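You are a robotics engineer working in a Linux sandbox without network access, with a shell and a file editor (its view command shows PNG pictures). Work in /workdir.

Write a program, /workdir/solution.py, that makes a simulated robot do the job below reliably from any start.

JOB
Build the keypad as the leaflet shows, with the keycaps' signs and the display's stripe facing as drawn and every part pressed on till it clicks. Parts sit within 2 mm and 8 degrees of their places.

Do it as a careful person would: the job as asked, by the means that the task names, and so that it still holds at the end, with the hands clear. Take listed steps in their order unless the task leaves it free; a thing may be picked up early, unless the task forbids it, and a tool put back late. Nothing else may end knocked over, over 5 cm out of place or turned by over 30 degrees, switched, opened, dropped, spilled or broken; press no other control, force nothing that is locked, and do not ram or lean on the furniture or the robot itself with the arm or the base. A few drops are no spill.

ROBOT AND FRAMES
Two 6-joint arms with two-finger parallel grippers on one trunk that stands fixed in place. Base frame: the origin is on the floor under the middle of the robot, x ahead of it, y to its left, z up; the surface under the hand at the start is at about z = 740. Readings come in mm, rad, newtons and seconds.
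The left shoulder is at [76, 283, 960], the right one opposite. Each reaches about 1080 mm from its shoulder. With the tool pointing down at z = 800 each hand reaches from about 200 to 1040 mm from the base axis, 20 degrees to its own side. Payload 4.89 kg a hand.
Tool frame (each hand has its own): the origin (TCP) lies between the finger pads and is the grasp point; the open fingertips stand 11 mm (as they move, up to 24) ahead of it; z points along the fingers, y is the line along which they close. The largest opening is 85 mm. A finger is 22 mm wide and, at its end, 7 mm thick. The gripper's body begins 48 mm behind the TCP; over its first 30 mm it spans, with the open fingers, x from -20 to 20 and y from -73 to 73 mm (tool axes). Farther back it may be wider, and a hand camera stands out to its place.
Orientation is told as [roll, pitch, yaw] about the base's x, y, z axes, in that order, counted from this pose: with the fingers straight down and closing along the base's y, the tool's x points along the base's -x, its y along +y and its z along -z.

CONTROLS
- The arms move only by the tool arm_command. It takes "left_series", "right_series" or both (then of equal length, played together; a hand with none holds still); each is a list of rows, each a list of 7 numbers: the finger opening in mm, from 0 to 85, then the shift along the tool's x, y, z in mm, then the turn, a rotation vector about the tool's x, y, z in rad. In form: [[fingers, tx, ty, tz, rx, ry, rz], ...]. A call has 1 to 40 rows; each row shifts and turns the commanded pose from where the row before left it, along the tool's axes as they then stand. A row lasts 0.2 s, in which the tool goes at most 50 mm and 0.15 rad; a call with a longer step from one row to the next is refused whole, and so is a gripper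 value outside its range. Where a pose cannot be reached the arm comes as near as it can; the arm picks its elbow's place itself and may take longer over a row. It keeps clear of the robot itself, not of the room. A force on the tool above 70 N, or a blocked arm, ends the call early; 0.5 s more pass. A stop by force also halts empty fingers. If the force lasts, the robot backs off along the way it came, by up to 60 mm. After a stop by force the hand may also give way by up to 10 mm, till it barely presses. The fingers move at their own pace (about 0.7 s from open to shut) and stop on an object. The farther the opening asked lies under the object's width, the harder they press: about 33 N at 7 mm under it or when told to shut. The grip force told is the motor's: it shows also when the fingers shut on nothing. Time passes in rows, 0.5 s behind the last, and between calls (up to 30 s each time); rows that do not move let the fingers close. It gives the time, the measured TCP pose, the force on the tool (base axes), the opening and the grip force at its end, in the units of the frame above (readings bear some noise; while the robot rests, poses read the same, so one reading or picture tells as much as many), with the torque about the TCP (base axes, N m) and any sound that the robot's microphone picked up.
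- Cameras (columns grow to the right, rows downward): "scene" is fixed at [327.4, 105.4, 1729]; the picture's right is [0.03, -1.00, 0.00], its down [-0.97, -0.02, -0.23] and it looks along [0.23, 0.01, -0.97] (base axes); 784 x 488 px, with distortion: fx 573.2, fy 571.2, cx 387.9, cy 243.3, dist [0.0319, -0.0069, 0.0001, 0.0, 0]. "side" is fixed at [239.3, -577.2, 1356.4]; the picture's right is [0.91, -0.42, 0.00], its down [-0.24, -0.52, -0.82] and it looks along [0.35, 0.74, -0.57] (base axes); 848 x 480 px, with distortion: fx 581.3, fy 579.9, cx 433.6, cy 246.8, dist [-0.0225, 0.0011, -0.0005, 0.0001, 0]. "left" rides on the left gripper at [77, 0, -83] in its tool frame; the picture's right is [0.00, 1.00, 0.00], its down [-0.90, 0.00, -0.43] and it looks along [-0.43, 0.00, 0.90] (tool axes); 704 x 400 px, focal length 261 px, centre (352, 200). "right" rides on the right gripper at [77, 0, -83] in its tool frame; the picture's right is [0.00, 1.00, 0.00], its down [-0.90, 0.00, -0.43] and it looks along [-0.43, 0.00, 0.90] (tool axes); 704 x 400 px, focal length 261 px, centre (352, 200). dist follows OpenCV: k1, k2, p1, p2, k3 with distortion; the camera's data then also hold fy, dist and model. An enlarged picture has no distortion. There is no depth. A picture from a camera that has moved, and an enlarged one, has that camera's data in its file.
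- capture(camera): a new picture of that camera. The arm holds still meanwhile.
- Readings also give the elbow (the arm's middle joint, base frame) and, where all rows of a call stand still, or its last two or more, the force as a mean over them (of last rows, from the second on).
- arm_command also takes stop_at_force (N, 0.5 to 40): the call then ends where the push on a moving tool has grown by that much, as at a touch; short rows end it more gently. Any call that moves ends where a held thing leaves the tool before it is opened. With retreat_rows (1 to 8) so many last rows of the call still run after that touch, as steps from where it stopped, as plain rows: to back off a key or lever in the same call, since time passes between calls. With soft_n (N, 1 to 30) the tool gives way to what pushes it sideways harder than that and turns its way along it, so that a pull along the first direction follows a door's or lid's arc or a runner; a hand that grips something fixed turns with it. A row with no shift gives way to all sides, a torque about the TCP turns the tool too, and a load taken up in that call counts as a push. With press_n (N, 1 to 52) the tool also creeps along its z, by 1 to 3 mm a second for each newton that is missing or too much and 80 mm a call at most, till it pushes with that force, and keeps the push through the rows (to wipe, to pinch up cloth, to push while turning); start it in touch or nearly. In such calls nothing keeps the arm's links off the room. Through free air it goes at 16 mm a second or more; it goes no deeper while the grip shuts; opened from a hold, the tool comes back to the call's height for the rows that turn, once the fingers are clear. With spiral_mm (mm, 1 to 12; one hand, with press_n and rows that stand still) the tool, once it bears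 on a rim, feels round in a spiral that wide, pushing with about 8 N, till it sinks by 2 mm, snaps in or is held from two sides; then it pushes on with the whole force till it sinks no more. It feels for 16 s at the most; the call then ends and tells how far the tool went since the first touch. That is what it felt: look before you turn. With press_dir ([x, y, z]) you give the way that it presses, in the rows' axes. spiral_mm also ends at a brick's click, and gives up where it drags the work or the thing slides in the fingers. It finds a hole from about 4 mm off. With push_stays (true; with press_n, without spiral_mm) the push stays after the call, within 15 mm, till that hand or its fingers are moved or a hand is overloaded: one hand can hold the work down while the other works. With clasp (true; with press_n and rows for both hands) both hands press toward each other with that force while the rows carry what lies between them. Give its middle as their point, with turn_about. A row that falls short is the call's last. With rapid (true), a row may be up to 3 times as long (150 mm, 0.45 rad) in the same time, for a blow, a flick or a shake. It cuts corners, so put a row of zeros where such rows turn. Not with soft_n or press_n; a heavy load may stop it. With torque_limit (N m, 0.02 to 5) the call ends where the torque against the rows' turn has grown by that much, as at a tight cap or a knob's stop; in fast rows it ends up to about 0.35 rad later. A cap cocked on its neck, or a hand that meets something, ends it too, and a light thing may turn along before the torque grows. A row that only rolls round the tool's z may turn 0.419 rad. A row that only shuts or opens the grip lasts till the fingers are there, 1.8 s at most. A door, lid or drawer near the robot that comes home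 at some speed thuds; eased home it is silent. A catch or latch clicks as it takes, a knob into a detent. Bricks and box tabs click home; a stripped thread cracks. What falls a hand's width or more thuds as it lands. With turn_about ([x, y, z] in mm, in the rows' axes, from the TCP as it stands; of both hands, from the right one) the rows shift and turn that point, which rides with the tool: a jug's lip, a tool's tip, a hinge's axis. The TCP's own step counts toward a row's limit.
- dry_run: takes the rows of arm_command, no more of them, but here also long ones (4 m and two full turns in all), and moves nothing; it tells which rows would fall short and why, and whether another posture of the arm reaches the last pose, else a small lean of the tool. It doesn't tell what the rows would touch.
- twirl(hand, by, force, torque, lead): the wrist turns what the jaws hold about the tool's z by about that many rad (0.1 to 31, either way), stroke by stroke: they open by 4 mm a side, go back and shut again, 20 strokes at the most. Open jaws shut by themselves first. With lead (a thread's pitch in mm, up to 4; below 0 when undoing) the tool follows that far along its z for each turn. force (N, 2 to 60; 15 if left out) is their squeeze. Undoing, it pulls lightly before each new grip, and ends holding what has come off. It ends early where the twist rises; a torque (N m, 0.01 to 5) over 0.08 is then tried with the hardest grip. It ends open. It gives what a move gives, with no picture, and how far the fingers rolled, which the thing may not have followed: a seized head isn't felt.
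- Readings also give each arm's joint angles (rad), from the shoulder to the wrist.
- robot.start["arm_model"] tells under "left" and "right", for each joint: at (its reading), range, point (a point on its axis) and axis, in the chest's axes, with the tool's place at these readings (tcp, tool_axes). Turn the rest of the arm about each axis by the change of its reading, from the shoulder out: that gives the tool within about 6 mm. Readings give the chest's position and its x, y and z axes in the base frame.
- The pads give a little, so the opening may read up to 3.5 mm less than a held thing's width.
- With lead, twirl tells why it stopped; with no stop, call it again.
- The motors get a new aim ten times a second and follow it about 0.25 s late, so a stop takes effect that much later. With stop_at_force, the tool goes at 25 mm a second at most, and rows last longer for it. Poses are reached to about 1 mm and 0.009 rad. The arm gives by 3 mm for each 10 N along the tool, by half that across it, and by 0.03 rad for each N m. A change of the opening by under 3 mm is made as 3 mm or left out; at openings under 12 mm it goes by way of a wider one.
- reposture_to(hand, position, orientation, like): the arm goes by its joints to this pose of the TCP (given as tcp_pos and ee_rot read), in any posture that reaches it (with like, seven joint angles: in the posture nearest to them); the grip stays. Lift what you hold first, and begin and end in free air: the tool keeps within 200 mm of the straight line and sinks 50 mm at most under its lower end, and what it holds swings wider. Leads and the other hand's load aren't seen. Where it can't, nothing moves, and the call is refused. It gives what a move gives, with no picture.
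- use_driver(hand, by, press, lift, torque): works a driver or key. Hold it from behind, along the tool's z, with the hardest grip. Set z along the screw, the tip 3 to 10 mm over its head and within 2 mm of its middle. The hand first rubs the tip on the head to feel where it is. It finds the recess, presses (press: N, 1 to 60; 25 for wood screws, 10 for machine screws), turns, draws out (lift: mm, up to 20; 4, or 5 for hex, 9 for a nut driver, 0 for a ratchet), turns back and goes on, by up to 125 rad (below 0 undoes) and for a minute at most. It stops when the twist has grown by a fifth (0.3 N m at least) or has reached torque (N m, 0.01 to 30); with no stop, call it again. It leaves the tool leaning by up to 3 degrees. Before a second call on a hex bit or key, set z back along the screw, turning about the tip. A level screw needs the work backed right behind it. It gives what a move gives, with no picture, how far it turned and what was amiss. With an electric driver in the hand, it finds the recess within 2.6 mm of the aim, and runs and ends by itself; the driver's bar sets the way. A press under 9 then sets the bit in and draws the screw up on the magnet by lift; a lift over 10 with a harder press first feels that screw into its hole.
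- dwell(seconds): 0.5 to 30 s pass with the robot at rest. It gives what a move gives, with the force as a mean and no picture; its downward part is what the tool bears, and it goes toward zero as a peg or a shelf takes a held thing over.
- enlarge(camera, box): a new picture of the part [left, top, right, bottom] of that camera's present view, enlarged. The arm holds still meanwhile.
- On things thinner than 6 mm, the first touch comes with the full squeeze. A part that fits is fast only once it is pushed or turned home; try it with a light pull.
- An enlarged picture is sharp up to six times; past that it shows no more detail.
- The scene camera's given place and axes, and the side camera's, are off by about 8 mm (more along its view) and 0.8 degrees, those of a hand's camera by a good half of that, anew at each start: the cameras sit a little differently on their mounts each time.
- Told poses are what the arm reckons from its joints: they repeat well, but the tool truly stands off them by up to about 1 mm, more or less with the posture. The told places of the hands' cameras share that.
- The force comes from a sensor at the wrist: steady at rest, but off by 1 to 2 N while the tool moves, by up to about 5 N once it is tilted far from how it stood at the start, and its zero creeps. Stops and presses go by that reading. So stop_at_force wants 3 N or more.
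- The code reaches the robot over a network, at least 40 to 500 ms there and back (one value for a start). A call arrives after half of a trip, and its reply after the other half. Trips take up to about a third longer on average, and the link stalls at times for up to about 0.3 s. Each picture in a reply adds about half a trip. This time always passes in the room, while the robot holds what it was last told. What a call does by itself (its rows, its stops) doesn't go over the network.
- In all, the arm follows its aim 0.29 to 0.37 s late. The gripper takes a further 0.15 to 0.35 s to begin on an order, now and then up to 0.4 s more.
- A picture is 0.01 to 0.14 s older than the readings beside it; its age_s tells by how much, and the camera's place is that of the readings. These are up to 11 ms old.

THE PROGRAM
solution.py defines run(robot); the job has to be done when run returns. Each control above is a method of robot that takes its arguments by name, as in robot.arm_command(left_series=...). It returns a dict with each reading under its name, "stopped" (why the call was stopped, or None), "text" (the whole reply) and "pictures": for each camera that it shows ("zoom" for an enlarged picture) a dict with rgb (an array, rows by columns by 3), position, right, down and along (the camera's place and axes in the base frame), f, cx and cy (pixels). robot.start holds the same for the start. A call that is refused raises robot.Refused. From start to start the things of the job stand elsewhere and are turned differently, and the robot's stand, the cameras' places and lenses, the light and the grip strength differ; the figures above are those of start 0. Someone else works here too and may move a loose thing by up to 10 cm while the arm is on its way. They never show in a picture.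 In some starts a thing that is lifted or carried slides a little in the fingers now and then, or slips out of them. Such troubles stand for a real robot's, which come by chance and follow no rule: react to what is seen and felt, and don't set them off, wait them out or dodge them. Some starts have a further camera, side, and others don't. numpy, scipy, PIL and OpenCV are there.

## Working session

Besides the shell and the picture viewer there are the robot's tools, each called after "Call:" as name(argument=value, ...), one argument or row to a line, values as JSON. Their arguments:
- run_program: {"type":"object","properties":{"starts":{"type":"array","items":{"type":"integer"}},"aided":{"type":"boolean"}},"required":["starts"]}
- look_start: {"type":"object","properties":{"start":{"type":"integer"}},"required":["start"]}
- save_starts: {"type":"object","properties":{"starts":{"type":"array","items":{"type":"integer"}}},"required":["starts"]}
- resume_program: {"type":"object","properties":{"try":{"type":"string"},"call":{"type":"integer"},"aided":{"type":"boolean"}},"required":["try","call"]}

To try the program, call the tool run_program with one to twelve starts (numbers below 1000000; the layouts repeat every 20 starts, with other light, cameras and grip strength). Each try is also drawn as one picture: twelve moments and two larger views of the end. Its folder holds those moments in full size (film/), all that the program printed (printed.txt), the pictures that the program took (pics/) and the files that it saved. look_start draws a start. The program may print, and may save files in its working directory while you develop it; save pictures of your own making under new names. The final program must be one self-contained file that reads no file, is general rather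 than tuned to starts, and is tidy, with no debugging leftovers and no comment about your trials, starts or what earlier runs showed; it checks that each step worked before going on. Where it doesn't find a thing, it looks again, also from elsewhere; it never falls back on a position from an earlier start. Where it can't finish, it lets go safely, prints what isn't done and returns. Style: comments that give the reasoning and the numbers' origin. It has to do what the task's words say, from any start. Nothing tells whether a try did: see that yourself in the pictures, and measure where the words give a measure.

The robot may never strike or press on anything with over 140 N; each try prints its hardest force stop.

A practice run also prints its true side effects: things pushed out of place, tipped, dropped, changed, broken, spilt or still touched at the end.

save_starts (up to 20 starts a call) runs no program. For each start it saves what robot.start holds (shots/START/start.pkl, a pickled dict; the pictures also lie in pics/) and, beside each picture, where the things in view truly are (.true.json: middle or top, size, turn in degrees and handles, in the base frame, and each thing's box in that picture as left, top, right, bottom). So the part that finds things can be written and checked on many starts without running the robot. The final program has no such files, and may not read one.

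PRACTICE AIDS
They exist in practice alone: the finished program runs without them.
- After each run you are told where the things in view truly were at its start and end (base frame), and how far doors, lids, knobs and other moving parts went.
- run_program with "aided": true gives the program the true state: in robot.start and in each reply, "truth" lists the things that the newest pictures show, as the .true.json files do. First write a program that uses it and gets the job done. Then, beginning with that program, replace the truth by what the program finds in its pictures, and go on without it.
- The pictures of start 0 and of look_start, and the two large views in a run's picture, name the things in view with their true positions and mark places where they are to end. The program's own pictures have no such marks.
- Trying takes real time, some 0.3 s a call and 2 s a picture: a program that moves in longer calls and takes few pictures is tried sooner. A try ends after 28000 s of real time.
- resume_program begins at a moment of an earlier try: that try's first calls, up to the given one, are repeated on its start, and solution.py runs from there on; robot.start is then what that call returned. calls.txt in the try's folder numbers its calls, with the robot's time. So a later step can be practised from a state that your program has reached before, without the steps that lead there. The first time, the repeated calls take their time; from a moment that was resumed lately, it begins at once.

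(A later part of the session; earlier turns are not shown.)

```bash
cd /workdir && cat src/a_geometry.py src/b_vision.py
```

```text
"""Build the keypad of the leaflet: eight switches, the display, eight keycaps, two knobs.

The hand cameras do all the seeing. The parts are told apart by colour from high up, and
measured close up by laying a model's outline on the edges in the picture. Units are mm, rad
and N. A pose is a 4 x 4 matrix. A part's origin is the middle of its underside; the case's is
the middle of its plate, with x toward the leaflet's right and y toward the display.
"""
import math
from dataclasses import dataclass

import cv2
import numpy as np
from scipy.ndimage import gaussian_filter1d, map_coordinates
from scipy.optimize import least_squares
from scipy.spatial import ConvexHull
from scipy.spatial.transform import Rotation

QUARTER = math.pi / 2
TABLE_Z = 740.0  # as told; each hand then feels the true height of the case's plate


# ---------------------------------------------------------------- poses

def pose(at=(0, 0, 0), yaw=0.0, pitch=0.0, roll=0.0):
    result = np.eye(4)
    result[:3, :3] = Rotation.from_euler("xyz", (roll, pitch, yaw)).as_matrix()
    result[:3, 3] = at
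    return result


def shifted(frame, x=0.0, y=0.0, z=0.0):
    """The pose moved along the base's axes."""
    return pose((x, y, z)) @ frame


def nudged(frame, change):
    """The pose moved along and turned about its own axes: change is (shift, rotation vector)."""
    step = np.eye(4)
    step[:3, :3] = cv2.Rodrigues(np.asarray(change[3:], float))[0]
    step[:3, 3] = change[:3]
    return frame @ step


def apply(frame, points):
    return np.asarray(points, float) @ frame[:3, :3].T + frame[:3, 3]


def yaw_of(frame):
    return math.atan2(frame[1, 0], frame[0, 0])


def wrap(angle, period=2 * math.pi):
    return (angle + period / 2) % period - period / 2


def apart(a, b):
    """Distance as seen from above."""
    return math.hypot(a[0] - b[0], a[1] - b[1])


inverse = np.linalg.inv


# ---------------------------------------------------------------- the things of the job
# All sizes were measured in calibrated close-ups, to about 0.2 mm.

def level(corners, z):
    return np.c_[np.asarray(corners, float), np.full(len(corners), z)]


def rectangle(width, depth, z, middle=(0, 0)):
    return level(np.array([[-1, -1], [1, -1], [1, 1], [-1, 1]]) * (width / 2, depth / 2) + middle, z)


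def circle(diameter, z, corners=24):
    angles = np.arange(corners) * 2 * math.pi / corners
    return level(np.c_[np.cos(angles), np.sin(angles)] * diameter / 2, z)


def facing(polygon):
    """1 if a level polygon runs anticlockwise as seen from above, else -1."""
    return np.sign(cv2.contourArea(polygon[:, :2].astype("f4"), True))


def block(*storeys):
    """A convex solid from (width, depth, z) storeys, its upright edges rounded off by 0.3 mm."""
    return np.vstack([rectangle(w - dw, d - dd, z) for w, d, z in storeys
                      for dw, dd in ((0.6, 0), (0, 0.6))])


@dataclass
class Shape:
    solids: list  # convex solids, topmost first: their outlines show
    marks: list  # level polygons, anticlockwise as seen from where they show
    paints: tuple = ()  # of the solids, then of the marks
    piece: float = 2.0  # edges are measured in pieces this long


@dataclass(eq=False)
class Kind:
    name: str
    shape: Shape
    colours: dict  # mm^2 of each colour that the part shows from high up
    period: float  # it looks the same after this turn (0: after any turn)
    grip_turn: float  # the fingers can take it again after this turn
    width: float  # between the faces that are gripped
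    opening: float  # of the fingers on the way down
    tip_z: float  # height of the fingertips on the part
    radius: float
    height: float


def keycap(colour, sign, ink, period, colours):
    # With the tips 5.5 mm up the cap, the fingers' thick backs (from 6.5 mm above the tips)
    # pass over the neighbouring caps, while the upright skirt is still held.
    body = block((17.9, 17.9, 0), (17.9, 17.9, 6.9), (15.7, 15.7, 9.9))
    shape = Shape([body], [level(sign, 10.4), rectangle(6.4, 6.4, 0.8)[::-1]], (colour, ink, colour))
    return Kind(colour + " keycap", shape, colours, period, QUARTER, 17.5, 28, 5.5, 12.7, 10.4)


ARROW = [(4.2, 0), (-3.1, 4.2), (-3.1, -4.2)]  # points along the cap's x
CROSS = [(x * c - y * s, x * s + y * c) for c, s in ((1, 0), (0, 1), (-1, 0), (0, -1))
         for x, y in ((4.5, -1.3), (4.5, 1.3), (1.3, 1.3))]
RED = keycap("red", circle(7.5, 0, 14)[:, :2], "white", QUARTER, dict(red=250, white=25))
YELLOW = keycap("yellow", ARROW, "black", 4 * QUARTER, dict(gold=380, sign=30))
WHITE = keycap("white", CROSS, "black", QUARTER, dict(white=300, sign=30))
PURPLE = keycap("purple", rectangle(9.1, 2.7, 0)[:, :2], "white", 2 * QUARTER, dict(purple=260, white=40))
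BLUE = keycap("blue", ARROW, "white", 4 * QUARTER, dict(blue=260, white=110))
ORANGE = keycap("orange", ARROW, "black", 4 * QUARTER, dict(orange=340, sign=30))
GREEN = keycap("green", ARROW, "white", 4 * QUARTER, dict(green=280, white=20))
BLACK = keycap("black", rectangle(6.8, 6.8, 0)[:, :2], "white", QUARTER, dict(dark=230, white=60))

# The fingers hold a switch's housing with their tips 4.5 to 6.8 mm up: lower they meet the
# flange, higher they ride up the taper.
SWITCH = Kind("switch", Shape([block((5.95, 5.95, 11.1), (5.95, 5.95, 13.9), (4.7, 4.7, 15)),
                               block((14.5, 14.5, 6.1), (14.5, 14.5, 8.9), (11.6, 11.6, 11.1)),
                               block((15.5, 15.5, 5), (15.5, 15.5, 6.1)),
                               block((11.5, 11.5, 0), (13.5, 13.5, 1.5), (13.5, 13.5, 5))],
                              [], ("red", "white", "black", "black")),
              dict(white=135, red=22, dark=5), QUARTER, QUARTER, 14.8, 25, 5.6, 11.0, 15.0)
DISPLAY = Kind("display", Shape([block((43.9, 21.8, 5), (43.9, 21.8, 12.9)),
                                 block((38, 16, 0), (40, 18, 1.4), (40, 18, 5))],
                                [rectangle(40.4, 4.9, 13.8, (0, 7.5))], ("black", "black", "orange"), 3.0),
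               dict(dark=600, orange=280), 4 * QUARTER, 2 * QUARTER, 21.9, 32, 7.0, 24.6, 13.8)
KNOB = Kind("knob", Shape([np.vstack([circle(21.4, 0), circle(21.4, 16)])], [circle(6.4, 0, 10)[::-1]],
                          ("brass", "brass"), 3.0),
            dict(gold=420), 0.0, QUARTER / 3, 21.2, 32, 7.0, 10.8, 16.0)
KINDS = (SWITCH, DISPLAY, KNOB, RED, YELLOW, WHITE, PURPLE, BLUE, ORANGE, GREEN, BLACK)

CASE_SIZE = (136.2, 112.1)
CASE_HEIGHT = 19.6
KEYS = [(x, y) for y in (-8, -36) for x in (-40.5, -13.5, 13.5, 40.5)]  # back row first
SLOT = (0, 31)
SHAFTS = [(-46, 31), (46, 31)]
CASE = Shape([], [rectangle(*CASE_SIZE, 0), rectangle(40.4, 18.4, 0, SLOT)]
             + [rectangle(14.2, 14.2, 0, key) for key in KEYS], piece=5.0)


# ---------------------------------------------------------------- measuring in a picture

class View:
    """A picture of a hand camera, with the pose of the hand that took it."""

    def __init__(self, picture, hand):
        self.rgb = picture["rgb"]
        self.lab = cv2.cvtColor(self.rgb.astype("f4") / 255, cv2.COLOR_RGB2Lab)
        self.size = np.array(self.rgb.shape[1::-1])
        self.f = picture["f"]
        self.centre = np.array([picture["cx"], picture["cy"]]) - 0.5  # to pixel middles
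        self.hand, self.hand_pose = hand, hand.pose.copy()
        self.hidden = np.zeros(self.rgb.shape[:2], "u1")
        for finger in hand.fingers():
            self.hide(apply(self.hand_pose, finger))

    @property
    def camera(self):
        return self.hand_pose @ self.hand.mount

    def project(self, points):
        camera = self.camera
        local = (points - camera[:3, 3]) @ camera[:3, :3]
        return local[..., :2] / np.maximum(local[..., 2:], 1) * self.f + self.centre

    def on_level(self, pixels, z):
        """Where the rays through these pixels meet the height z."""
        camera = self.camera
        flat = (np.asarray(pixels, float) - self.centre) / self.f
        rays = flat @ camera[:3, :2].T + camera[:3, 2]
        return camera[:3, 3] + rays * (z - camera[2, 3]) / rays[..., 2:]

    def scale(self, point):
        """Pixels per mm at this point."""
        camera = self.camera
        return self.f / max((point - camera[:3, 3]) @ camera[:3, 2], 1)

    def hide(self, points):
        """Take no edge from what this convex solid covers, nor from just beside it."""
        hull = cv2.convexHull(np.clip(self.project(points), -9000, 9000).astype("i4"))
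        cv2.fillConvexPoly(self.hidden, hull, 1)
        cv2.polylines(self.hidden, [hull], True, 1, 7)

    def contains(self, pixels):
        return ((pixels > 6) & (pixels < self.size - 7)).all(-1)

    def shows(self, pixels):
        x, y = np.clip(pixels, 0, self.size - 1).astype(int).T
        return self.contains(pixels) & (self.hidden[y, x] == 0)


class Overhead(View):
    """A view redrawn as from straight above, 2 mm a pixel: true for all at the middle's height."""

    camera = None

    def __init__(self, view, middle, radius):
        self.camera, self.f = pose(middle + (0, 0, 1000), roll=math.pi), 500
        self.size = np.array([round(radius)] * 2)
        self.centre = self.size / 2
        pixels = view.project(self.on_level(np.indices(self.size)[::-1].transpose(1, 2, 0), middle[2]))
        smooth = cv2.GaussianBlur(view.lab, (0, 0), 0.7 * view.scale(middle))
        self.lab = cv2.remap(smooth, pixels.astype("f4"), None, cv2.INTER_LINEAR, borderMode=cv2.BORDER_REPLICATE)
        self.hidden = (~view.shows(pixels.reshape(-1, 2))).reshape(self.size).astype("u1")


def outline(view, shape, frame, covered_too=False):
    """The two ends (in the shape's frame) of each short piece of edge that the view shows."""
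    starts, ends, hulls = [], [], []
    eye = apply(inverse(frame), view.camera[:3, 3])
    for index, corners in enumerate(shape.solids[::1 if eye[2] > 0 else -1] + shape.marks):
        solid = index < len(shape.solids)
        if solid:
            pixels = view.project(apply(frame, corners)).astype("f4")
            order = cv2.convexHull(pixels, returnPoints=False)[:, 0]
            corners = corners[order]
        elif facing(corners) * (eye - corners[0])[2] < 0.2 * np.linalg.norm(eye):
            continue
        sides = np.roll(corners, -1, 0) - corners
        lengths = np.linalg.norm(sides, axis=1)
        counts = np.where(lengths < 0.9, 0, np.maximum(1, np.rint(lengths / shape.piece))).astype(int)
        side = np.repeat(np.arange(len(corners)), counts)
        step = sides[side] / counts[side, None]
        middle = corners[side] + step * (np.concatenate([np.arange(n) for n in counts]) + 0.5)[:, None]
        spots = view.project(apply(frame, middle))
        seen = view.contains(spots) if covered_too else view.shows(spots)
        if solid:
            for hull in hulls:
                seen &= [cv2.pointPolygonTest(hull, spot, True) < -2 for spot in spots.tolist()]
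            hulls.append(pixels[order])
        starts.append((middle - 0.4 * step)[seen])
        ends.append((middle + 0.4 * step)[seen])
    return np.vstack(starts), np.vstack(ends)


def search(view, shape, frames, radius):
    """Of these poses, each shifted level by up to radius, the one that lies best on edges."""
    origin = frames[0][:3, 3]
    scale = view.scale(origin)
    stride = max(1, round(radius * scale / 45))  # keeps the shifts to about 90 x 90
    steps = math.ceil(radius * scale / stride)
    smooth = cv2.GaussianBlur(view.lab, (0, 0), max(1.2, stride, 0.25 * scale))
    dx, dy = (cv2.Sobel(smooth, cv2.CV_32F, *order) for order in ((1, 0), (0, 1)))
    pad = steps * stride
    strength = []
    for angle in np.arange(8) * math.pi / 8:
        # The root keeps a few strong edges from outvoting many weak ones.
        across = np.sqrt(np.linalg.norm(dx * math.cos(angle) + dy * math.sin(angle), axis=2))
        strength.append(np.pad(across * (view.hidden == 0), pad))
    best, best_score = frames[0], 0
    for frame in frames:
        a, b = (view.project(apply(frame, end)) for end in outline(view, shape, frame, True))
        ways = np.rint((np.arctan2(*(b - a).T[::-1]) + QUARTER) / (math.pi / 8)).astype(int) % 8
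        score = np.zeros((2 * steps + 1,) * 2, "f4")
        for way, (x, y) in zip(ways, np.rint((a + b) / 2).astype(int)):
            score += strength[way][y:y + 2 * pad + 1:stride, x:x + 2 * pad + 1:stride]
        score /= len(a) + 5
        if score.max() > best_score:
            row, column = np.unravel_index(score.argmax(), score.shape)
            pixel = view.project(frame[:3, 3]) + np.array([column, row]) * stride - pad
            best, best_score = frame.copy(), score.max()
            best[:3, 3] = view.on_level(pixel, frame[2, 3])
    return best


class Edges:
    """For each piece of a shape's outline, the colour edge next to it in one view."""

    def __init__(self, view, shape, frame, reach):
        starts, ends = outline(view, shape, frame)
        self.view, self.expected = view, len(starts)
        self.points, self.pixels, self.normals = np.zeros((0, 3)), np.zeros((0, 2)), np.zeros((0, 2))
        if not self.expected:
            return
        a, b = view.project(apply(frame, starts)), view.project(apply(frame, ends))
        normals = (b - a)[:, ::-1] * (1, -1) / np.linalg.norm(b - a, axis=1, keepdims=True)
        offsets = np.arange(-reach - 3, reach + 3.01, 0.5)
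        along = a[:, None] + (b - a)[:, None] * np.linspace(0, 1, 5)[:, None]
        samples = along[:, :, None] + normals[:, None, None] * offsets[:, None]
        profiles = cv2.remap(view.lab, samples.reshape(-1, len(offsets), 2).astype("f4"), None,
                             cv2.INTER_LINEAR, borderMode=cv2.BORDER_REPLICATE)
        profiles = profiles.reshape(len(a), 5, -1, 3).mean(1)
        slope = 2 * np.linalg.norm(gaussian_filter1d(profiles, 2, axis=1, order=1), axis=2)
        peaks = (slope >= np.roll(slope, 1, 1)) & (slope >= np.roll(slope, -1, 1)) & (abs(offsets) <= reach)
        nearness = np.exp(-0.5 * (offsets / (0.8 * reach)) ** 2)
        rows, peak = np.arange(len(a)), np.maximum((slope * peaks * nearness).argmax(1), 1)
        before, top, after = (slope[rows, peak + k] for k in (-1, 0, 1))
        offset = offsets[peak] + 0.25 * (before - after) / np.minimum(before - 2 * top + after, -1e-6)
        found = peaks[rows, peak] & (top > 1.2)  # Lab units per pixel; grain and wood stay under it
        self.points = ((starts + ends) / 2)[found]
        self.pixels = ((a + b) / 2 + normals * offset[:, None])[found]
        self.normals = normals[found]

    def misses(self, frame):
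        """How far (pixels) the outline at this pose lies from the edges."""
        return ((self.view.project(apply(frame, self.points)) - self.pixels) * self.normals).sum(1)


def fit(views, shape, frame, doubt, reach=1.2):
    """Refine a pose on the edges within reach (mm); also give the share of outline that fits.

    doubt says how far the pose may be off along and about its own axes; 0 holds that fixed.
    """
    doubt = np.asarray(doubt, float)
    free = doubt > 0
    start, change = frame, np.zeros(6)

    def errors(values):
        change[free] = values
        trial = nudged(start, change)
        return np.concatenate([each.misses(trial) for each in edges] + [values / doubt[free]])

    for share in (1, 0.6, 0.35, 0.25):
        edges = [Edges(view, shape, frame, max(2.0, share * reach * view.scale(frame[:3, 3])))
                 for view in views]
        change[free] = least_squares(errors, change[free], loss="cauchy", f_scale=1.5 * share + 0.3,
                                     x_scale=doubt[free], max_nfev=20).x
        frame = nudged(start, change)
    good = sum((abs(each.misses(frame)) < max(1.0, 0.25 * each.view.scale(frame[:3, 3]))).sum()
               for each in edges)
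    return frame, good / max(sum(each.expected for each in edges), 12)


# ---------------------------------------------------------------- telling parts by colour

def tints(view):
    """log(red / green), log(green / blue) and log brightness, less those of the wood around.

    That takes out the camera's cast and the light's fall-off.
    """
    log = np.log(cv2.GaussianBlur(view.rgb.astype("f4"), (0, 0), 0.8) + 4)
    tint = np.dstack([log[..., 0] - log[..., 1], log[..., 1] - log[..., 2], log.mean(2)])
    woody = (abs(tint[..., 0] - 0.16) < 0.14) & (abs(tint[..., 1] - 0.32) < 0.16) & (tint[..., 2] > 3.8)
    usual = np.median(tint[woody], 0) if woody.sum() > 500 else np.array([0.16, 0.32, 5.0], "f4")
    wood = (np.linalg.norm((tint - usual)[..., :2], axis=2) < 0.1) & (tint[..., 2] > usual[2] - 0.7)

    def spread(image):
        small = cv2.resize(image.astype("f4"), None, fx=1 / 8, fy=1 / 8, interpolation=cv2.INTER_AREA)
        return cv2.GaussianBlur(small, (0, 0), 4)

    local = (spread(tint * wood[..., None]) + 0.002 * usual) / (spread(wood)[..., None] + 0.002)
    return tint - cv2.resize(local, tuple(view.size))


def colour_masks(tint):
    """Limits halfway between the parts' measured tints. Gold covers yellow, and brass in glare."""
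    a, b, light = tint.transpose(2, 0, 1)
    return dict(red=(a > 0.4) & (b < 0.15 * a),
                orange=(a > 0.27) & (b > 0.2 * a) & (a > 0.4 * b),
                gold=((b > 0.22) & (a > -0.3) & (a < 0.4 * b)) | ((light > 0.15) & (a < -0.08) & (b > -0.08)),
                green=(a < -0.4) & (b > 0),
                blue=(b < -0.55) & (a < -0.22),
                purple=(b < -0.55) & (a > 0.03),
                white=(abs(a + 0.14) < 0.16) & (b < -0.13) & (b > -0.5) & (light > -0.4),
                dark=(light < -0.75) & (abs(a + 0.1) < 0.3) & (abs(b + 0.2) < 0.35))


@dataclass(eq=False)
class Sighting:
    kind: Kind
    at: np.ndarray


def patches(view):
    """Each patch that isn't wood, as its rim in pixels; with the picture's tints and colours."""
    tint = tints(view)
    masks = colour_masks(tint)
    foreign = np.any(list(masks.values()), 0) | (tint[..., 1] < -0.15)
    foreign = cv2.morphologyEx(foreign.astype("u1"), cv2.MORPH_CLOSE, np.ones((3, 3)))
    rims = cv2.findContours(foreign * (view.hidden == 0), cv2.RETR_EXTERNAL, cv2.CHAIN_APPROX_NONE)[0]
    return [rim[:, 0] for rim in rims if len(rim) >= 12], tint, masks


def sightings(view):
    """The loose parts that lie whole in the view, named by how much of each colour they show."""
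    rims, tint, masks = patches(view)
    result = []
    for rim in rims:
        flat = view.on_level(rim, TABLE_Z + 7)[:, :2].astype("f4")
        middle, sides, _ = cv2.minAreaRect(flat)
        if max(sides) > 65 or min(sides) < 9 or not view.shows(rim).all():
            continue
        inside = cv2.fillConvexPoly(np.zeros_like(view.hidden), cv2.convexHull(rim), 1) > 0
        area = cv2.contourArea(cv2.convexHull(flat))
        shown = {name: mask[inside].mean() * area for name, mask in masks.items()}
        # A dark sign is too small to keep its tint, but it dims the middle of a bright top.
        x, y = view.project(level(circle(4, 0, 8)[:, :2] + middle, TABLE_Z + 9)).astype(int).T
        dimming = np.percentile(tint[..., 2][inside], 75) - tint[y, x, 2].min()
        shown["sign"] = 30 * (dimming > 0.6 and shown["dark"] < 0.2 * area)
        kind = min(KINDS, key=lambda k: sum((math.sqrt(shown[name]) - math.sqrt(k.colours.get(name, 0))) ** 2
                                            for name in shown))
        result.append(Sighting(kind, np.array(middle)))
    return result
```

```bash
cd /workdir && cat src/b2_stray.py src/c_hand.py
```

```text
# ---------------------------------------------------------------- a part that lies anyhow

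# Tint (as from tints) and its spread. White differs from the plate by little, so the greys are
# shifted by what the plate shows in the same picture.
PAINTS = dict(wood=((0, 0, -0.1), (0.04, 0.06, 0.35)),
              plate=((-0.17, -0.30, -0.14), (0.025, 0.03, 0.28)),
              wall=((-0.06, -0.13, -0.3), (0.05, 0.07, 0.25)),
              hole=((-0.35, -0.1, -1.1), (0.22, 0.17, 0.6)),
              steel=((-0.15, -0.27, -0.2), (0.04, 0.05, 0.5)),
              white=((-0.11, -0.21, 0), (0.04, 0.05, 0.5)),
              black=((-0.13, -0.23, -1.3), (0.1, 0.14, 0.4)),
              red=((0.95, -0.15, -0.7), (0.25, 0.15, 0.5)),
              orange=((0.49, 0.65, -0.5), (0.1, 0.25, 0.5)),
              yellow=((0.07, 1.0, -0.3), (0.1, 0.3, 0.5)),
              brass=((0.1, 0.8, -0.3), (0.17, 0.35, 0.6)),
              green=((-0.85, 0.38, -0.7), (0.2, 0.15, 0.5)),
              blue=((-0.6, -0.85, -0.6), (0.15, 0.15, 0.5)),
              purple=((0.25, -0.92, -0.8), (0.12, 0.17, 0.5)))
GREYS = ("plate", "wall", "steel", "white", "black")


def depth_outside(solid, points):
    """How far the points lie outside a convex solid (a little less by its corners)."""
    planes = np.unique(ConvexHull(solid).equations.round(4), axis=0)
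    return (points @ planes[:, :3].T + planes[:, 3]).max(-1)


class Skin:
    """Points strewn evenly over a part's surface, with their normals and paints."""

    def __init__(self, kind, count=500):
        shape, hulls = kind.shape, [ConvexHull(solid) for solid in kind.shape.solids]
        self.area = sum(hull.area for hull in hulls) / count  # mm^2 a point
        points, normals, paints = [], [], []
        for hull, paint in zip(hulls, shape.paints):
            a, b, c = hull.points[hull.simplices].transpose(1, 0, 2)
            areas = np.linalg.norm(np.cross(b - a, c - a), axis=1).cumsum() / 2
            marks = np.arange(0.5, areas[-1] / self.area)
            face = np.searchsorted(areas, marks * self.area)
            far = np.sqrt(marks * 0.7549 % 1)[:, None]  # these two steps fill a square evenly
            strewn = a[face] + far * ((b - a)[face] + (marks * 0.5698 % 1)[:, None] * (c - b)[face])
            bare = np.all([depth_outside(other.points, strewn) > 0.05 for other in hulls if other is not hull]
                          + [marks > 0], 0)
            points.append(strewn[bare])
            normals.append(hull.equations[face[bare], :3])
            paints += [paint] * bare.sum()
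        self.points, self.normals = np.vstack(points), np.vstack(normals)
        for mark, paint in zip(shape.marks, shape.paints[len(hulls):]):
            for n in np.flatnonzero(self.normals[:, 2] * facing(mark) > 0.99):
                if cv2.pointPolygonTest(mark[:, :2].astype("f4"), self.points[n, :2].tolist(), False) > 0:
                    paints[n] = paint
        self.palette, self.paints = np.unique(paints, return_inverse=True)


class Surroundings:
    """What is known to stand on the table: convex solids, each with the paints that it may show."""

    def __init__(self, things, table):
        self.things, self.table = sorted(things, key=lambda thing: thing[1][:, 2].max()), table
        self.corner = self.field = None

    def map_round(self, middle):
        """Tabulate, on a 1 mm grid round a point, the distance to the nearest thing (up to 6 mm)."""
        size = np.array([320, 320, 64])
        self.corner = np.r_[middle[:2] - 160, self.table - 10]
        self.field = np.tile(np.minimum(np.arange(size[2], dtype="f4") - 10, 6), (*size[:2], 1))
        for _, solid in self.things:
            low, high = np.clip((solid.min(0) - 6, solid.max(0) + 7) - self.corner, 0, size).astype(int)
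            box = tuple(map(slice, low, high))
            if np.ptp(solid[:, 2]) > 0.1 and (high > low).all():
                grid = np.mgrid[box].transpose(1, 2, 3, 0) + self.corner
                self.field[box] = np.minimum(self.field[box], depth_outside(solid, grid))

    def room(self, points):
        return map_coordinates(self.field, np.moveaxis(points - self.corner, -1, 0), order=1, mode="nearest")

    def evidence(self, view, palette):
        """For each paint and pixel: 1 if it shows that paint rather than what ought to be there,
        -1 for the reverse, 0 if there's no telling. Also the height of what ought to be there."""
        things = [(("wood",), level([(0, 0)], self.table))] + self.things
        index = np.zeros(view.hidden.shape, "u1")
        for n, (_, solid) in enumerate(self.things, 1):
            cv2.fillConvexPoly(index, cv2.convexHull(np.clip(view.project(solid), -9000, 9000).astype("i4")), n)
        tint = tints(view)
        ought = {paint: np.array([paint in paints for paints, _ in things])[index] for paint in PAINTS}
        plate = ought["plate"] & (view.hidden == 0)
        cast = (np.median(tint[plate], 0) - PAINTS["plate"][0]) * (1, 1, 0) if plate.sum() > 2000 else 0

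        def density(paint):
            usual, spread = PAINTS[paint]
            off = (((tint - usual - cast * (paint in GREYS)) / spread) ** 2).sum(2)
            return (1 + off / 6) ** -4.5 / np.prod(spread)  # Student's t: shade and glare give long tails

        # Outlines are known to about a millimetre, so either side's paint will do near them.
        brush = np.ones((2 * round(0.5 * view.scale(view.on_level(view.size / 2, self.table))) + 3,) * 2)
        known = np.max([density(paint) * cv2.dilate(where.astype("u1"), brush)
                        for paint, where in ought.items() if where.any()], 0)
        gains = np.array([(seen - known) / (seen + known + 3) for seen in map(density, palette)])
        return (gains * (view.hidden == 0)).astype("f4"), np.array([solid[:, 2].max() for _, solid in things])[index]


def suspects(kind, views, around, grid):
    """The points of a grid where the views show the part's paints unaccounted for, with their strength."""
    points = grid.reshape(-1, 3)
    total, count = np.zeros((2, len(points)))
    for view in views:
        gains, heights = around.evidence(view, set(kind.shape.paints))
        blurred = cv2.GaussianBlur(gains.max(0), (0, 0), 4 * view.scale(view.on_level(view.size / 2, around.table)))
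        pixels = view.project(points)
        x, y = np.clip(pixels, 0, view.size - 1).astype(int).T
        shown = view.shows(pixels) & (heights[y, x] < points[:, 2] + 9)
        total, count = total + blurred[y, x] * shown, count + shown
    strength = (total / np.maximum(count, 1)).reshape(grid.shape[:2])  # glare moves from view to view
    peaks = (strength > 0.1) & (strength == cv2.dilate(strength, np.ones((9, 9))))
    return list(zip(strength[peaks], grid[peaks]))


def likeness(skin, sights, frames):
    """For each pose, how many mm^2 in the pictures speak for the part lying there, less those against."""
    turned = frames[:, :3, :3].transpose(0, 2, 1).astype("f4")
    points = skin.points.astype("f4") @ turned + frames[:, None, :3, 3].astype("f4")
    total = np.zeros(len(frames))
    for view, gains, heights in sights:
        toward = (turned @ (view.camera[:3, 3] - frames[:, :3, 3])[..., None])[..., 0]
        shown = toward / np.linalg.norm(toward, axis=1, keepdims=True) @ skin.normals.T
        which, point = np.nonzero(shown > 0.1)
        at = points[which, point]
        x, y = np.clip(view.project(at) + 0.5, 0, view.size - 1).astype(int).T
        gain = gains[skin.paints[point], y, x]
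        gain[(gain < 0) & (at[:, 2] < heights[y, x])] *= 0.2  # there the part may be hidden
        total += np.bincount(which, gain * shown[which, point], len(frames))
    return total * skin.area / len(sights)


def bore_shows(views, frame):
    """Above 0 if a knob's underside, where it is in sight, has the dark bore that its top lacks."""
    total = 0
    for view in views:
        eye = apply(inverse(frame), view.camera[:3, 3])
        rings = [view.project(apply(frame, circle(diameter, 0))) for diameter in (3, 13)]
        if -eye[2] > 0.2 * np.linalg.norm(eye) and view.shows(rings[1]).all():
            middle, rim = (np.median(view.lab[y, x, 0]) + 1 for x, y in (ring.astype(int).T for ring in rings))
            total += math.log(rim / middle) - 0.2
    return total


def find_pose(kind, views, around, near):
    """The pose of a part that lies near a point, any way up, and how well it fits (0 to 1).

    Thousands of random poses are scored by colour. The best are jostled, ever more gently,
    and the last few are laid on the edges. A poor fit is sought anew from where it ended.
    """
    skin, dice = Skin(kind), np.random.default_rng(0)
    sights = [(view, *around.evidence(view, skin.palette)) for view in views]
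    middle = pose((0, 0, kind.height / 2))

    def score(frames):
        sunk = -around.room(skin.points[::6] @ frames[:, :3, :3].transpose(0, 2, 1) + frames[:, None, :3, 3])
        mm2 = likeness(skin, sights, frames) - 6 * skin.area * np.clip((sunk - 1) / 8, 0, 0.5).sum(1)
        return mm2 / (skin.area * len(skin.points) / 4)  # a quarter of a surface shows at a time

    def jostled(frames, shift, turn):
        steps = np.tile(np.eye(4), (len(frames), 1, 1))
        steps[:, :3, :3] = Rotation.from_rotvec(dice.normal(0, turn, (len(frames), 3))).as_matrix()
        steps[:, :3, 3] = dice.normal(0, shift, (len(frames), 3))
        return frames @ middle @ steps @ inverse(middle)

    results = []
    for spread in (9, 3, 3):
        frames = jostled(np.tile(pose(near) @ inverse(middle), (4000, 1, 1)), spread, 3)
        scores = score(frames)
        for kept, shift in ((300, 3), (150, 2), (100, 1.5), (60, 1.2), (40, 1), (30, 0.8), (20, 0.6), (12, 0.4)):
            frames = frames[np.argsort(-scores)[:kept]]
            tries = jostled(np.repeat(frames, 1800 // kept, 0), shift, shift / 7).reshape(kept, -1, 4, 4)
            tries[:, 0] = frames
            scores = score(tries.reshape(-1, 4, 4)).reshape(kept, -1)
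            frames, scores = tries[np.arange(kept), scores.argmax(1)], scores.max(1)
        for frame in frames:
            frame, share = fit(views, kind.shape, frame, (1.5, 1.5, 1.5, 0.15, 0.15, 0.15), 1.6)
            results.append((score(frame[None])[0], share, frame))
        colour, share, frame = max(results, key=lambda result: result[0] + result[1])
        near = (frame @ middle)[:3, 3]
        print("   pose", P6(frame @ middle), round(colour, 2), round(share, 2))  #DBG
        if colour < -0.1 or (share > 0.6 and spread < 9):
            break
    flipped = frame @ middle @ pose(roll=math.pi) @ inverse(middle)
    if kind is KNOB and bore_shows(views, flipped) > bore_shows(views, frame):
        frame = flipped
    return frame, colour, share


# ---------------------------------------------------------------- gripping a part that lies anyhow

LEAN_BACK, LEAN_OVER = math.radians(-35), math.radians(65)  # farther, camera or wrist meet the table


def righting(held):
    """The lean at which to set a held part down, and a cost for what is then left to do.

    A part that ends within 35 degrees of upright falls on its foot. One that can't be brought
    so far is stood on its side (92 degrees, as a keycap rests), to be taken a second time.
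    """
    if abs(held[1, 2]) > 0.7:  # held by top and underside: no lean turns it up
        return 0.0, 8.0
    tilt = wrap(math.atan2(-held[0, 2], held[2, 2]) - 0.6) + 0.6  # toward the camera
    options = []
    for rest, cost, slack in ((0, 0, 0.61), (math.radians(92), 4, 0.1)):
        lean = np.clip(tilt - rest, LEAN_BACK / 2, LEAN_OVER)
        left = abs(tilt - rest - lean)
        options.append((lean, cost + 3 * left + 4 * (left > slack)))
    return min(options, key=lambda option: option[1])


def hand_cloud(width, opening):
    """Points on the hand's underside and flanks, with all that the fingers sweep as they close."""
    points = []
    for z in np.r_[0:24:2, 24:45:3]:
        outer = opening / 2 + np.interp(z, (3, 6, 12, 30, 36), (7, 11, 14, 15, 20))
        ys = np.linspace(width / 2, outer, 5)
        points += [(x, y, z) for x in np.linspace(-11, 11, 9) for y in ys if z == 0 or abs(x) == 11 or y == outer]
    points += [(x, y, z) for x, z, half in ((-20, 70, 65), (20, 70, 65), (-100, 88, 30), (54, 112, 20))
               for y in np.linspace(0, half, 6)]  # the gripper's body, the camera, the wrist
    return np.vstack([points, np.array(points) * (1, -1, 1)])


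def free_grasps(kind, frame, around):
    """Grasps that close on opposite faces of a part, each as (cost, pose, opening, width).

    For each closing line and lean, the fingers take the place with most room and hold.
    """
    skin = Skin(kind, 1500)
    if kind is KNOB:  # round: close level, or nearly so
        frame = frame @ pose(yaw=math.atan2(frame[2, 1], frame[2, 0]))
    lines = [(math.cos(a), math.sin(a), 0) for a in np.arange(0, 2 * math.pi - 0.01, QUARTER if kind.period else QUARTER / 3)]
    places = np.array([(x, 0, z) for x in np.arange(-16, 16.1, 1.5) for z in np.arange(-10, 18, 1.0)])
    for line in np.array(lines + [(0, 0, 1), (0, 0, -1)]) @ frame[:3, :3].T:
        if abs(line[2]) > 0.75:
            continue
        closing = pose(apply(frame, (0, 0, kind.height / 2)), math.atan2(-line[0], line[1]), roll=math.asin(line[2]))
        for lean in np.r_[LEAN_BACK, -0.45, -0.25, 0, 0.25, 0.5]:
            base = closing @ pose(pitch=lean)
            points = apply(inverse(base) @ frame, skin.points)
            width = np.ptp(points[:, 1])
            hold = 1  # the share of the lesser face that the pads cover
            for side in (-1, 1):
                face = points[side * points[:, 1] > (side * points[:, 1]).max() - 1.1]
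                covered = (abs(face[:, 0] - places[:, :1]) < 10) & (face[:, 2] > places[:, 2:] + 1)
                hold = np.minimum(hold, covered.mean(1))
            enough = hold > (0.55 if kind is KNOB else 0.15)
            spots, hold = places[enough], hold[enough]
            set_down, to_do = righting(inverse(base) @ frame)
            # Set down, the part should reach the table before the finger's corner does.
            upward = pose(pitch=set_down)[2, :3]
            fall = (points @ upward).min() - (spots @ upward - 11 * abs(upward[0])) + 1
            for spare, cramped in ((10, 0), (4.5, 1)):
                room = around.room(apply(base, spots[:, None] + hand_cloud(width, width + spare))).min(1)
                costs = (to_do + cramped + 0.5 * abs(lean) + 2 * abs(line[2]) + 0.5 * np.maximum(fall, 0)
                         + 8 * np.maximum(0.6 - hold, 0) + 0.03 * abs(spots[:, 0])
                         + np.maximum(2.5 - room, 0) + 8 * np.maximum(1 - room, 0))
                if len(costs):
                    n = costs.argmin()
                    DBG["grasp"][round(costs[n], 4)] = np.array([np.degrees(lean), np.degrees(set_down), to_do, *spots[n][::2], hold[n], room[n], fall[n], spare])  #DBG
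                    yield costs[n], base @ pose(spots[n]), width + spare, width


# ---------------------------------------------------------------- one arm

TIPS = 24.2  # the fingertips stand this far ahead of the TCP at small openings (found by touch)
TOOL_AXES = np.array([-1.0, 1.0, -1.0])  # the tool's axes in the hand's frame


class Astray(Exception):
    """A part has slipped out, has been put aside or can't be taken: it has to be looked for."""

    def __init__(self, near, hemmed_in=False):
        self.near, self.hemmed_in = np.array(near[:2]), hemmed_in


class Hand:
    """An arm. Its frame lies between the fingertips: z up the fingers, y along their closing
    line, x away from the camera. With the fingers straight down, only its yaw is left."""

    def __init__(self, robot, side):
        self.robot, self.side = robot, side
        self.sign = 1 if side == "left" else -1
        self.read(robot.start)
        self.aim, self.yaw = self.pose.copy(), yaw_of(self.pose)
        self.opening = min(self.gap, 85.0)
        told = robot.start["pictures"][side]
        camera = pose(told["position"])
        camera[:3, :3] = Rotation.from_matrix(np.array([told[k] for k in ("right", "down", "along")]).T).as_matrix()
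        self.mount = inverse(self.pose) @ camera  # up to 10 mm off until it is calibrated
        self.lens = told["f"], np.array([told["cx"], told["cy"]])
        self.plate_z = TABLE_Z + CASE_HEIGHT
        self.calibrated = False
        self.holding = False
        self.clicks = 0  # parts heard to snap home, less those heard to pop out again

    def read(self, reply):
        roll, pitch, yaw = reply[self.side + "_ee_rot"]
        self.pose = pose(reply[self.side + "_tcp_pos"], yaw, pitch, roll) @ pose((0, 0, -TIPS))
        self.gap = reply[self.side + "_finger_gap"]
        self.force = np.array(reply[self.side + "_ft_force"])

    @property
    def at(self):
        return self.pose[:3, 3]

    def fingers(self):
        """The pads (7 mm thick) and their backs (13 mm) as convex solids in the hand's frame."""
        inner = self.gap / 2
        lift = np.interp(self.gap, (22, 40, 60, 85), (0, 1.5, 5.5, 13))  # they swing up as they open
        return [np.array([(x, side * (inner + out), z + lift) for x in (-11, 11) for out, z in profile])
                for side in (-1, 1)
                for profile in (((0, 0), (7, 0), (7, 45), (0, 45)), ((5, 6), (11, 6), (14, 12), (16, 50), (5, 50)),
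                                ((5, 34), (20, 34), (60 - inner, 66), (-inner, 66)))]

    def wrist_yaw(self, at, yaw):
        """yaw, give or take full turns, nearest the middle of the wrist's range over this point."""
        middle = math.atan2(at[1] - 283 * self.sign, at[0] - 76)  # the way from the shoulder
        return middle + wrap(yaw - middle)

    def twist(self, at, yaw):
        """How far the wrist stands from its middle there; it reaches 3.05 rad."""
        return abs(wrap(yaw - math.atan2(at[1] - 283 * self.sign, at[0] - 76)))

    def command(self, rows, **options):
        reply = self.robot.arm_command(**{self.side + "_series": [[float(v) for v in row] for row in rows]},
                                       **options)
        self.read(reply)
        heard = str(reply.get("heard"))
        self.clicks += heard.count("snap") + heard.count("click") - heard.count("pop")
        dbg_call(self, rows, options, reply)  #DBG
        return reply

    def move(self, target, opening=None, step=45.0, **options):
        """Go straight to a pose, at most step mm a row; True if nothing stopped the hand."""
        if opening is not None:
            self.opening = opening
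        tcp = pose((0, 0, TIPS))
        here, there = self.aim @ tcp, target @ tcp
        yaw = self.wrist_yaw(target[:3, 3], yaw_of(target))
        # Yaw and lean are blended apart, so that the wrist never takes the way over its stop.
        leans = [Rotation.from_matrix((pose(yaw=-y) @ frame)[:3, :3]).as_rotvec()
                 for y, frame in ((self.yaw, here), (yaw, there))]
        turn = abs(yaw - self.yaw) + np.linalg.norm(leans[1] - leans[0])
        count = max(1, math.ceil(np.linalg.norm(there[:3, 3] - here[:3, 3]) / step), math.ceil(turn / 0.14))
        rows, last = [], here
        for share in np.arange(1, count + 1) / count:
            frame = nudged(pose(here[:3, 3] + share * (there[:3, 3] - here[:3, 3]), self.yaw + share * (yaw - self.yaw)),
                           np.r_[0, 0, 0, leans[0] + share * (leans[1] - leans[0])])
            change = inverse(last) @ frame
            rows.append([self.opening, *change[:3, 3] * TOOL_AXES,
                         *Rotation.from_matrix(change[:3, :3]).as_rotvec() * TOOL_AXES])
            last = frame
        free = not any(self.command(rows[n:n + 40], **options)["stopped"] for n in range(0, count, 40))
        self.aim, self.yaw = target.copy(), yaw
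        self.follow_readings(free)
        self.check_hold()
        return free

    def check_hold(self):
        if self.holding and self.gap < 3:
            self.holding = False
            print("EVENT lost", self.at)  #DBG
            raise Astray(self.at)

    def settle(self, target, **options):
        """Move, then aim off by what is left: the arm only stops on a grid of about 1 mm."""
        free = self.move(target, **options)
        for _ in range(2):
            miss = target[:3, 3] - self.at
            if not free or abs(miss).max() < 0.6:
                break
            free = self.move(shifted(self.aim, *(0.8 * miss * (abs(miss) >= 0.6))))
        return free

    def follow_readings(self, slack):
        """Rows are steps from the commanded pose, which isn't told. Keep the reckoning of it
        within the 0.7 mm and 0.007 rad by which the arm may stand off it (times slack)."""
        if slack and np.linalg.norm(self.force) > 4:
            return  # the arm is giving under a load
        off = inverse(self.pose) @ self.aim
        change = np.r_[off[:3, 3], Rotation.from_matrix(off[:3, :3]).as_rotvec()]
        limit = slack * np.repeat((0.7, 0.007), 3)
        self.aim = nudged(self.pose, np.clip(change, -limit, limit))
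        self.yaw = self.wrist_yaw(self.at, yaw_of(self.aim))

    def grip(self, opening):
        self.opening = opening
        self.command([[opening, 0, 0, 0, 0, 0, 0]])
        self.holding = opening == 0 and self.gap > 3

    def touch(self, depth):
        """Go down by at most depth, slowly; True if the hand met something."""
        return not self.move(shifted(self.aim, z=-depth), step=1.5, stop_at_force=6)

    def feel_round(self):
        """Let a part that stands on a rim find its way in."""
        self.command([[self.opening, 0, 0, 0, 0, 0, 0]] * 3, press_n=10, spiral_mm=2.5)
        self.follow_readings(0)
        self.check_hold()

    def press(self, clicks, floor):
        """Push down until so many clicks are counted, with 38 N at most and no lower than floor.

        The arm is a spring that pushes outward with a third of its load, enough to drag the
        case or to pry a switch loose. So each step (1.7 mm, 4.5 N) also gives way sideways.
        """
        for _ in range(14):
            if self.clicks >= clicks or self.force[2] > 38 or self.at[2] < floor:
                break
            self.move(shifted(self.aim, *(0.13 * self.force[:2]), -1.7))
        self.move(self.pose if self.force[2] > 4 else self.aim)

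    def look(self, point, zoom):
        """An enlarged picture round a point."""
        f, centre = self.lens
        local = apply(inverse(self.pose @ self.mount), point)
        half = centre / zoom
        middle = np.clip(local[:2] / local[2] * f + centre, half, 2 * centre - half)
        return self.enlarge([*(middle - half), *(middle + half)])

    def enlarge(self, box):
        reply = self.robot.enlarge(camera=self.side, box=[float(v) for v in box])
        dbg_view(self, reply["pictures"]["zoom"])  #DBG
        return View(reply["pictures"]["zoom"], self)
```

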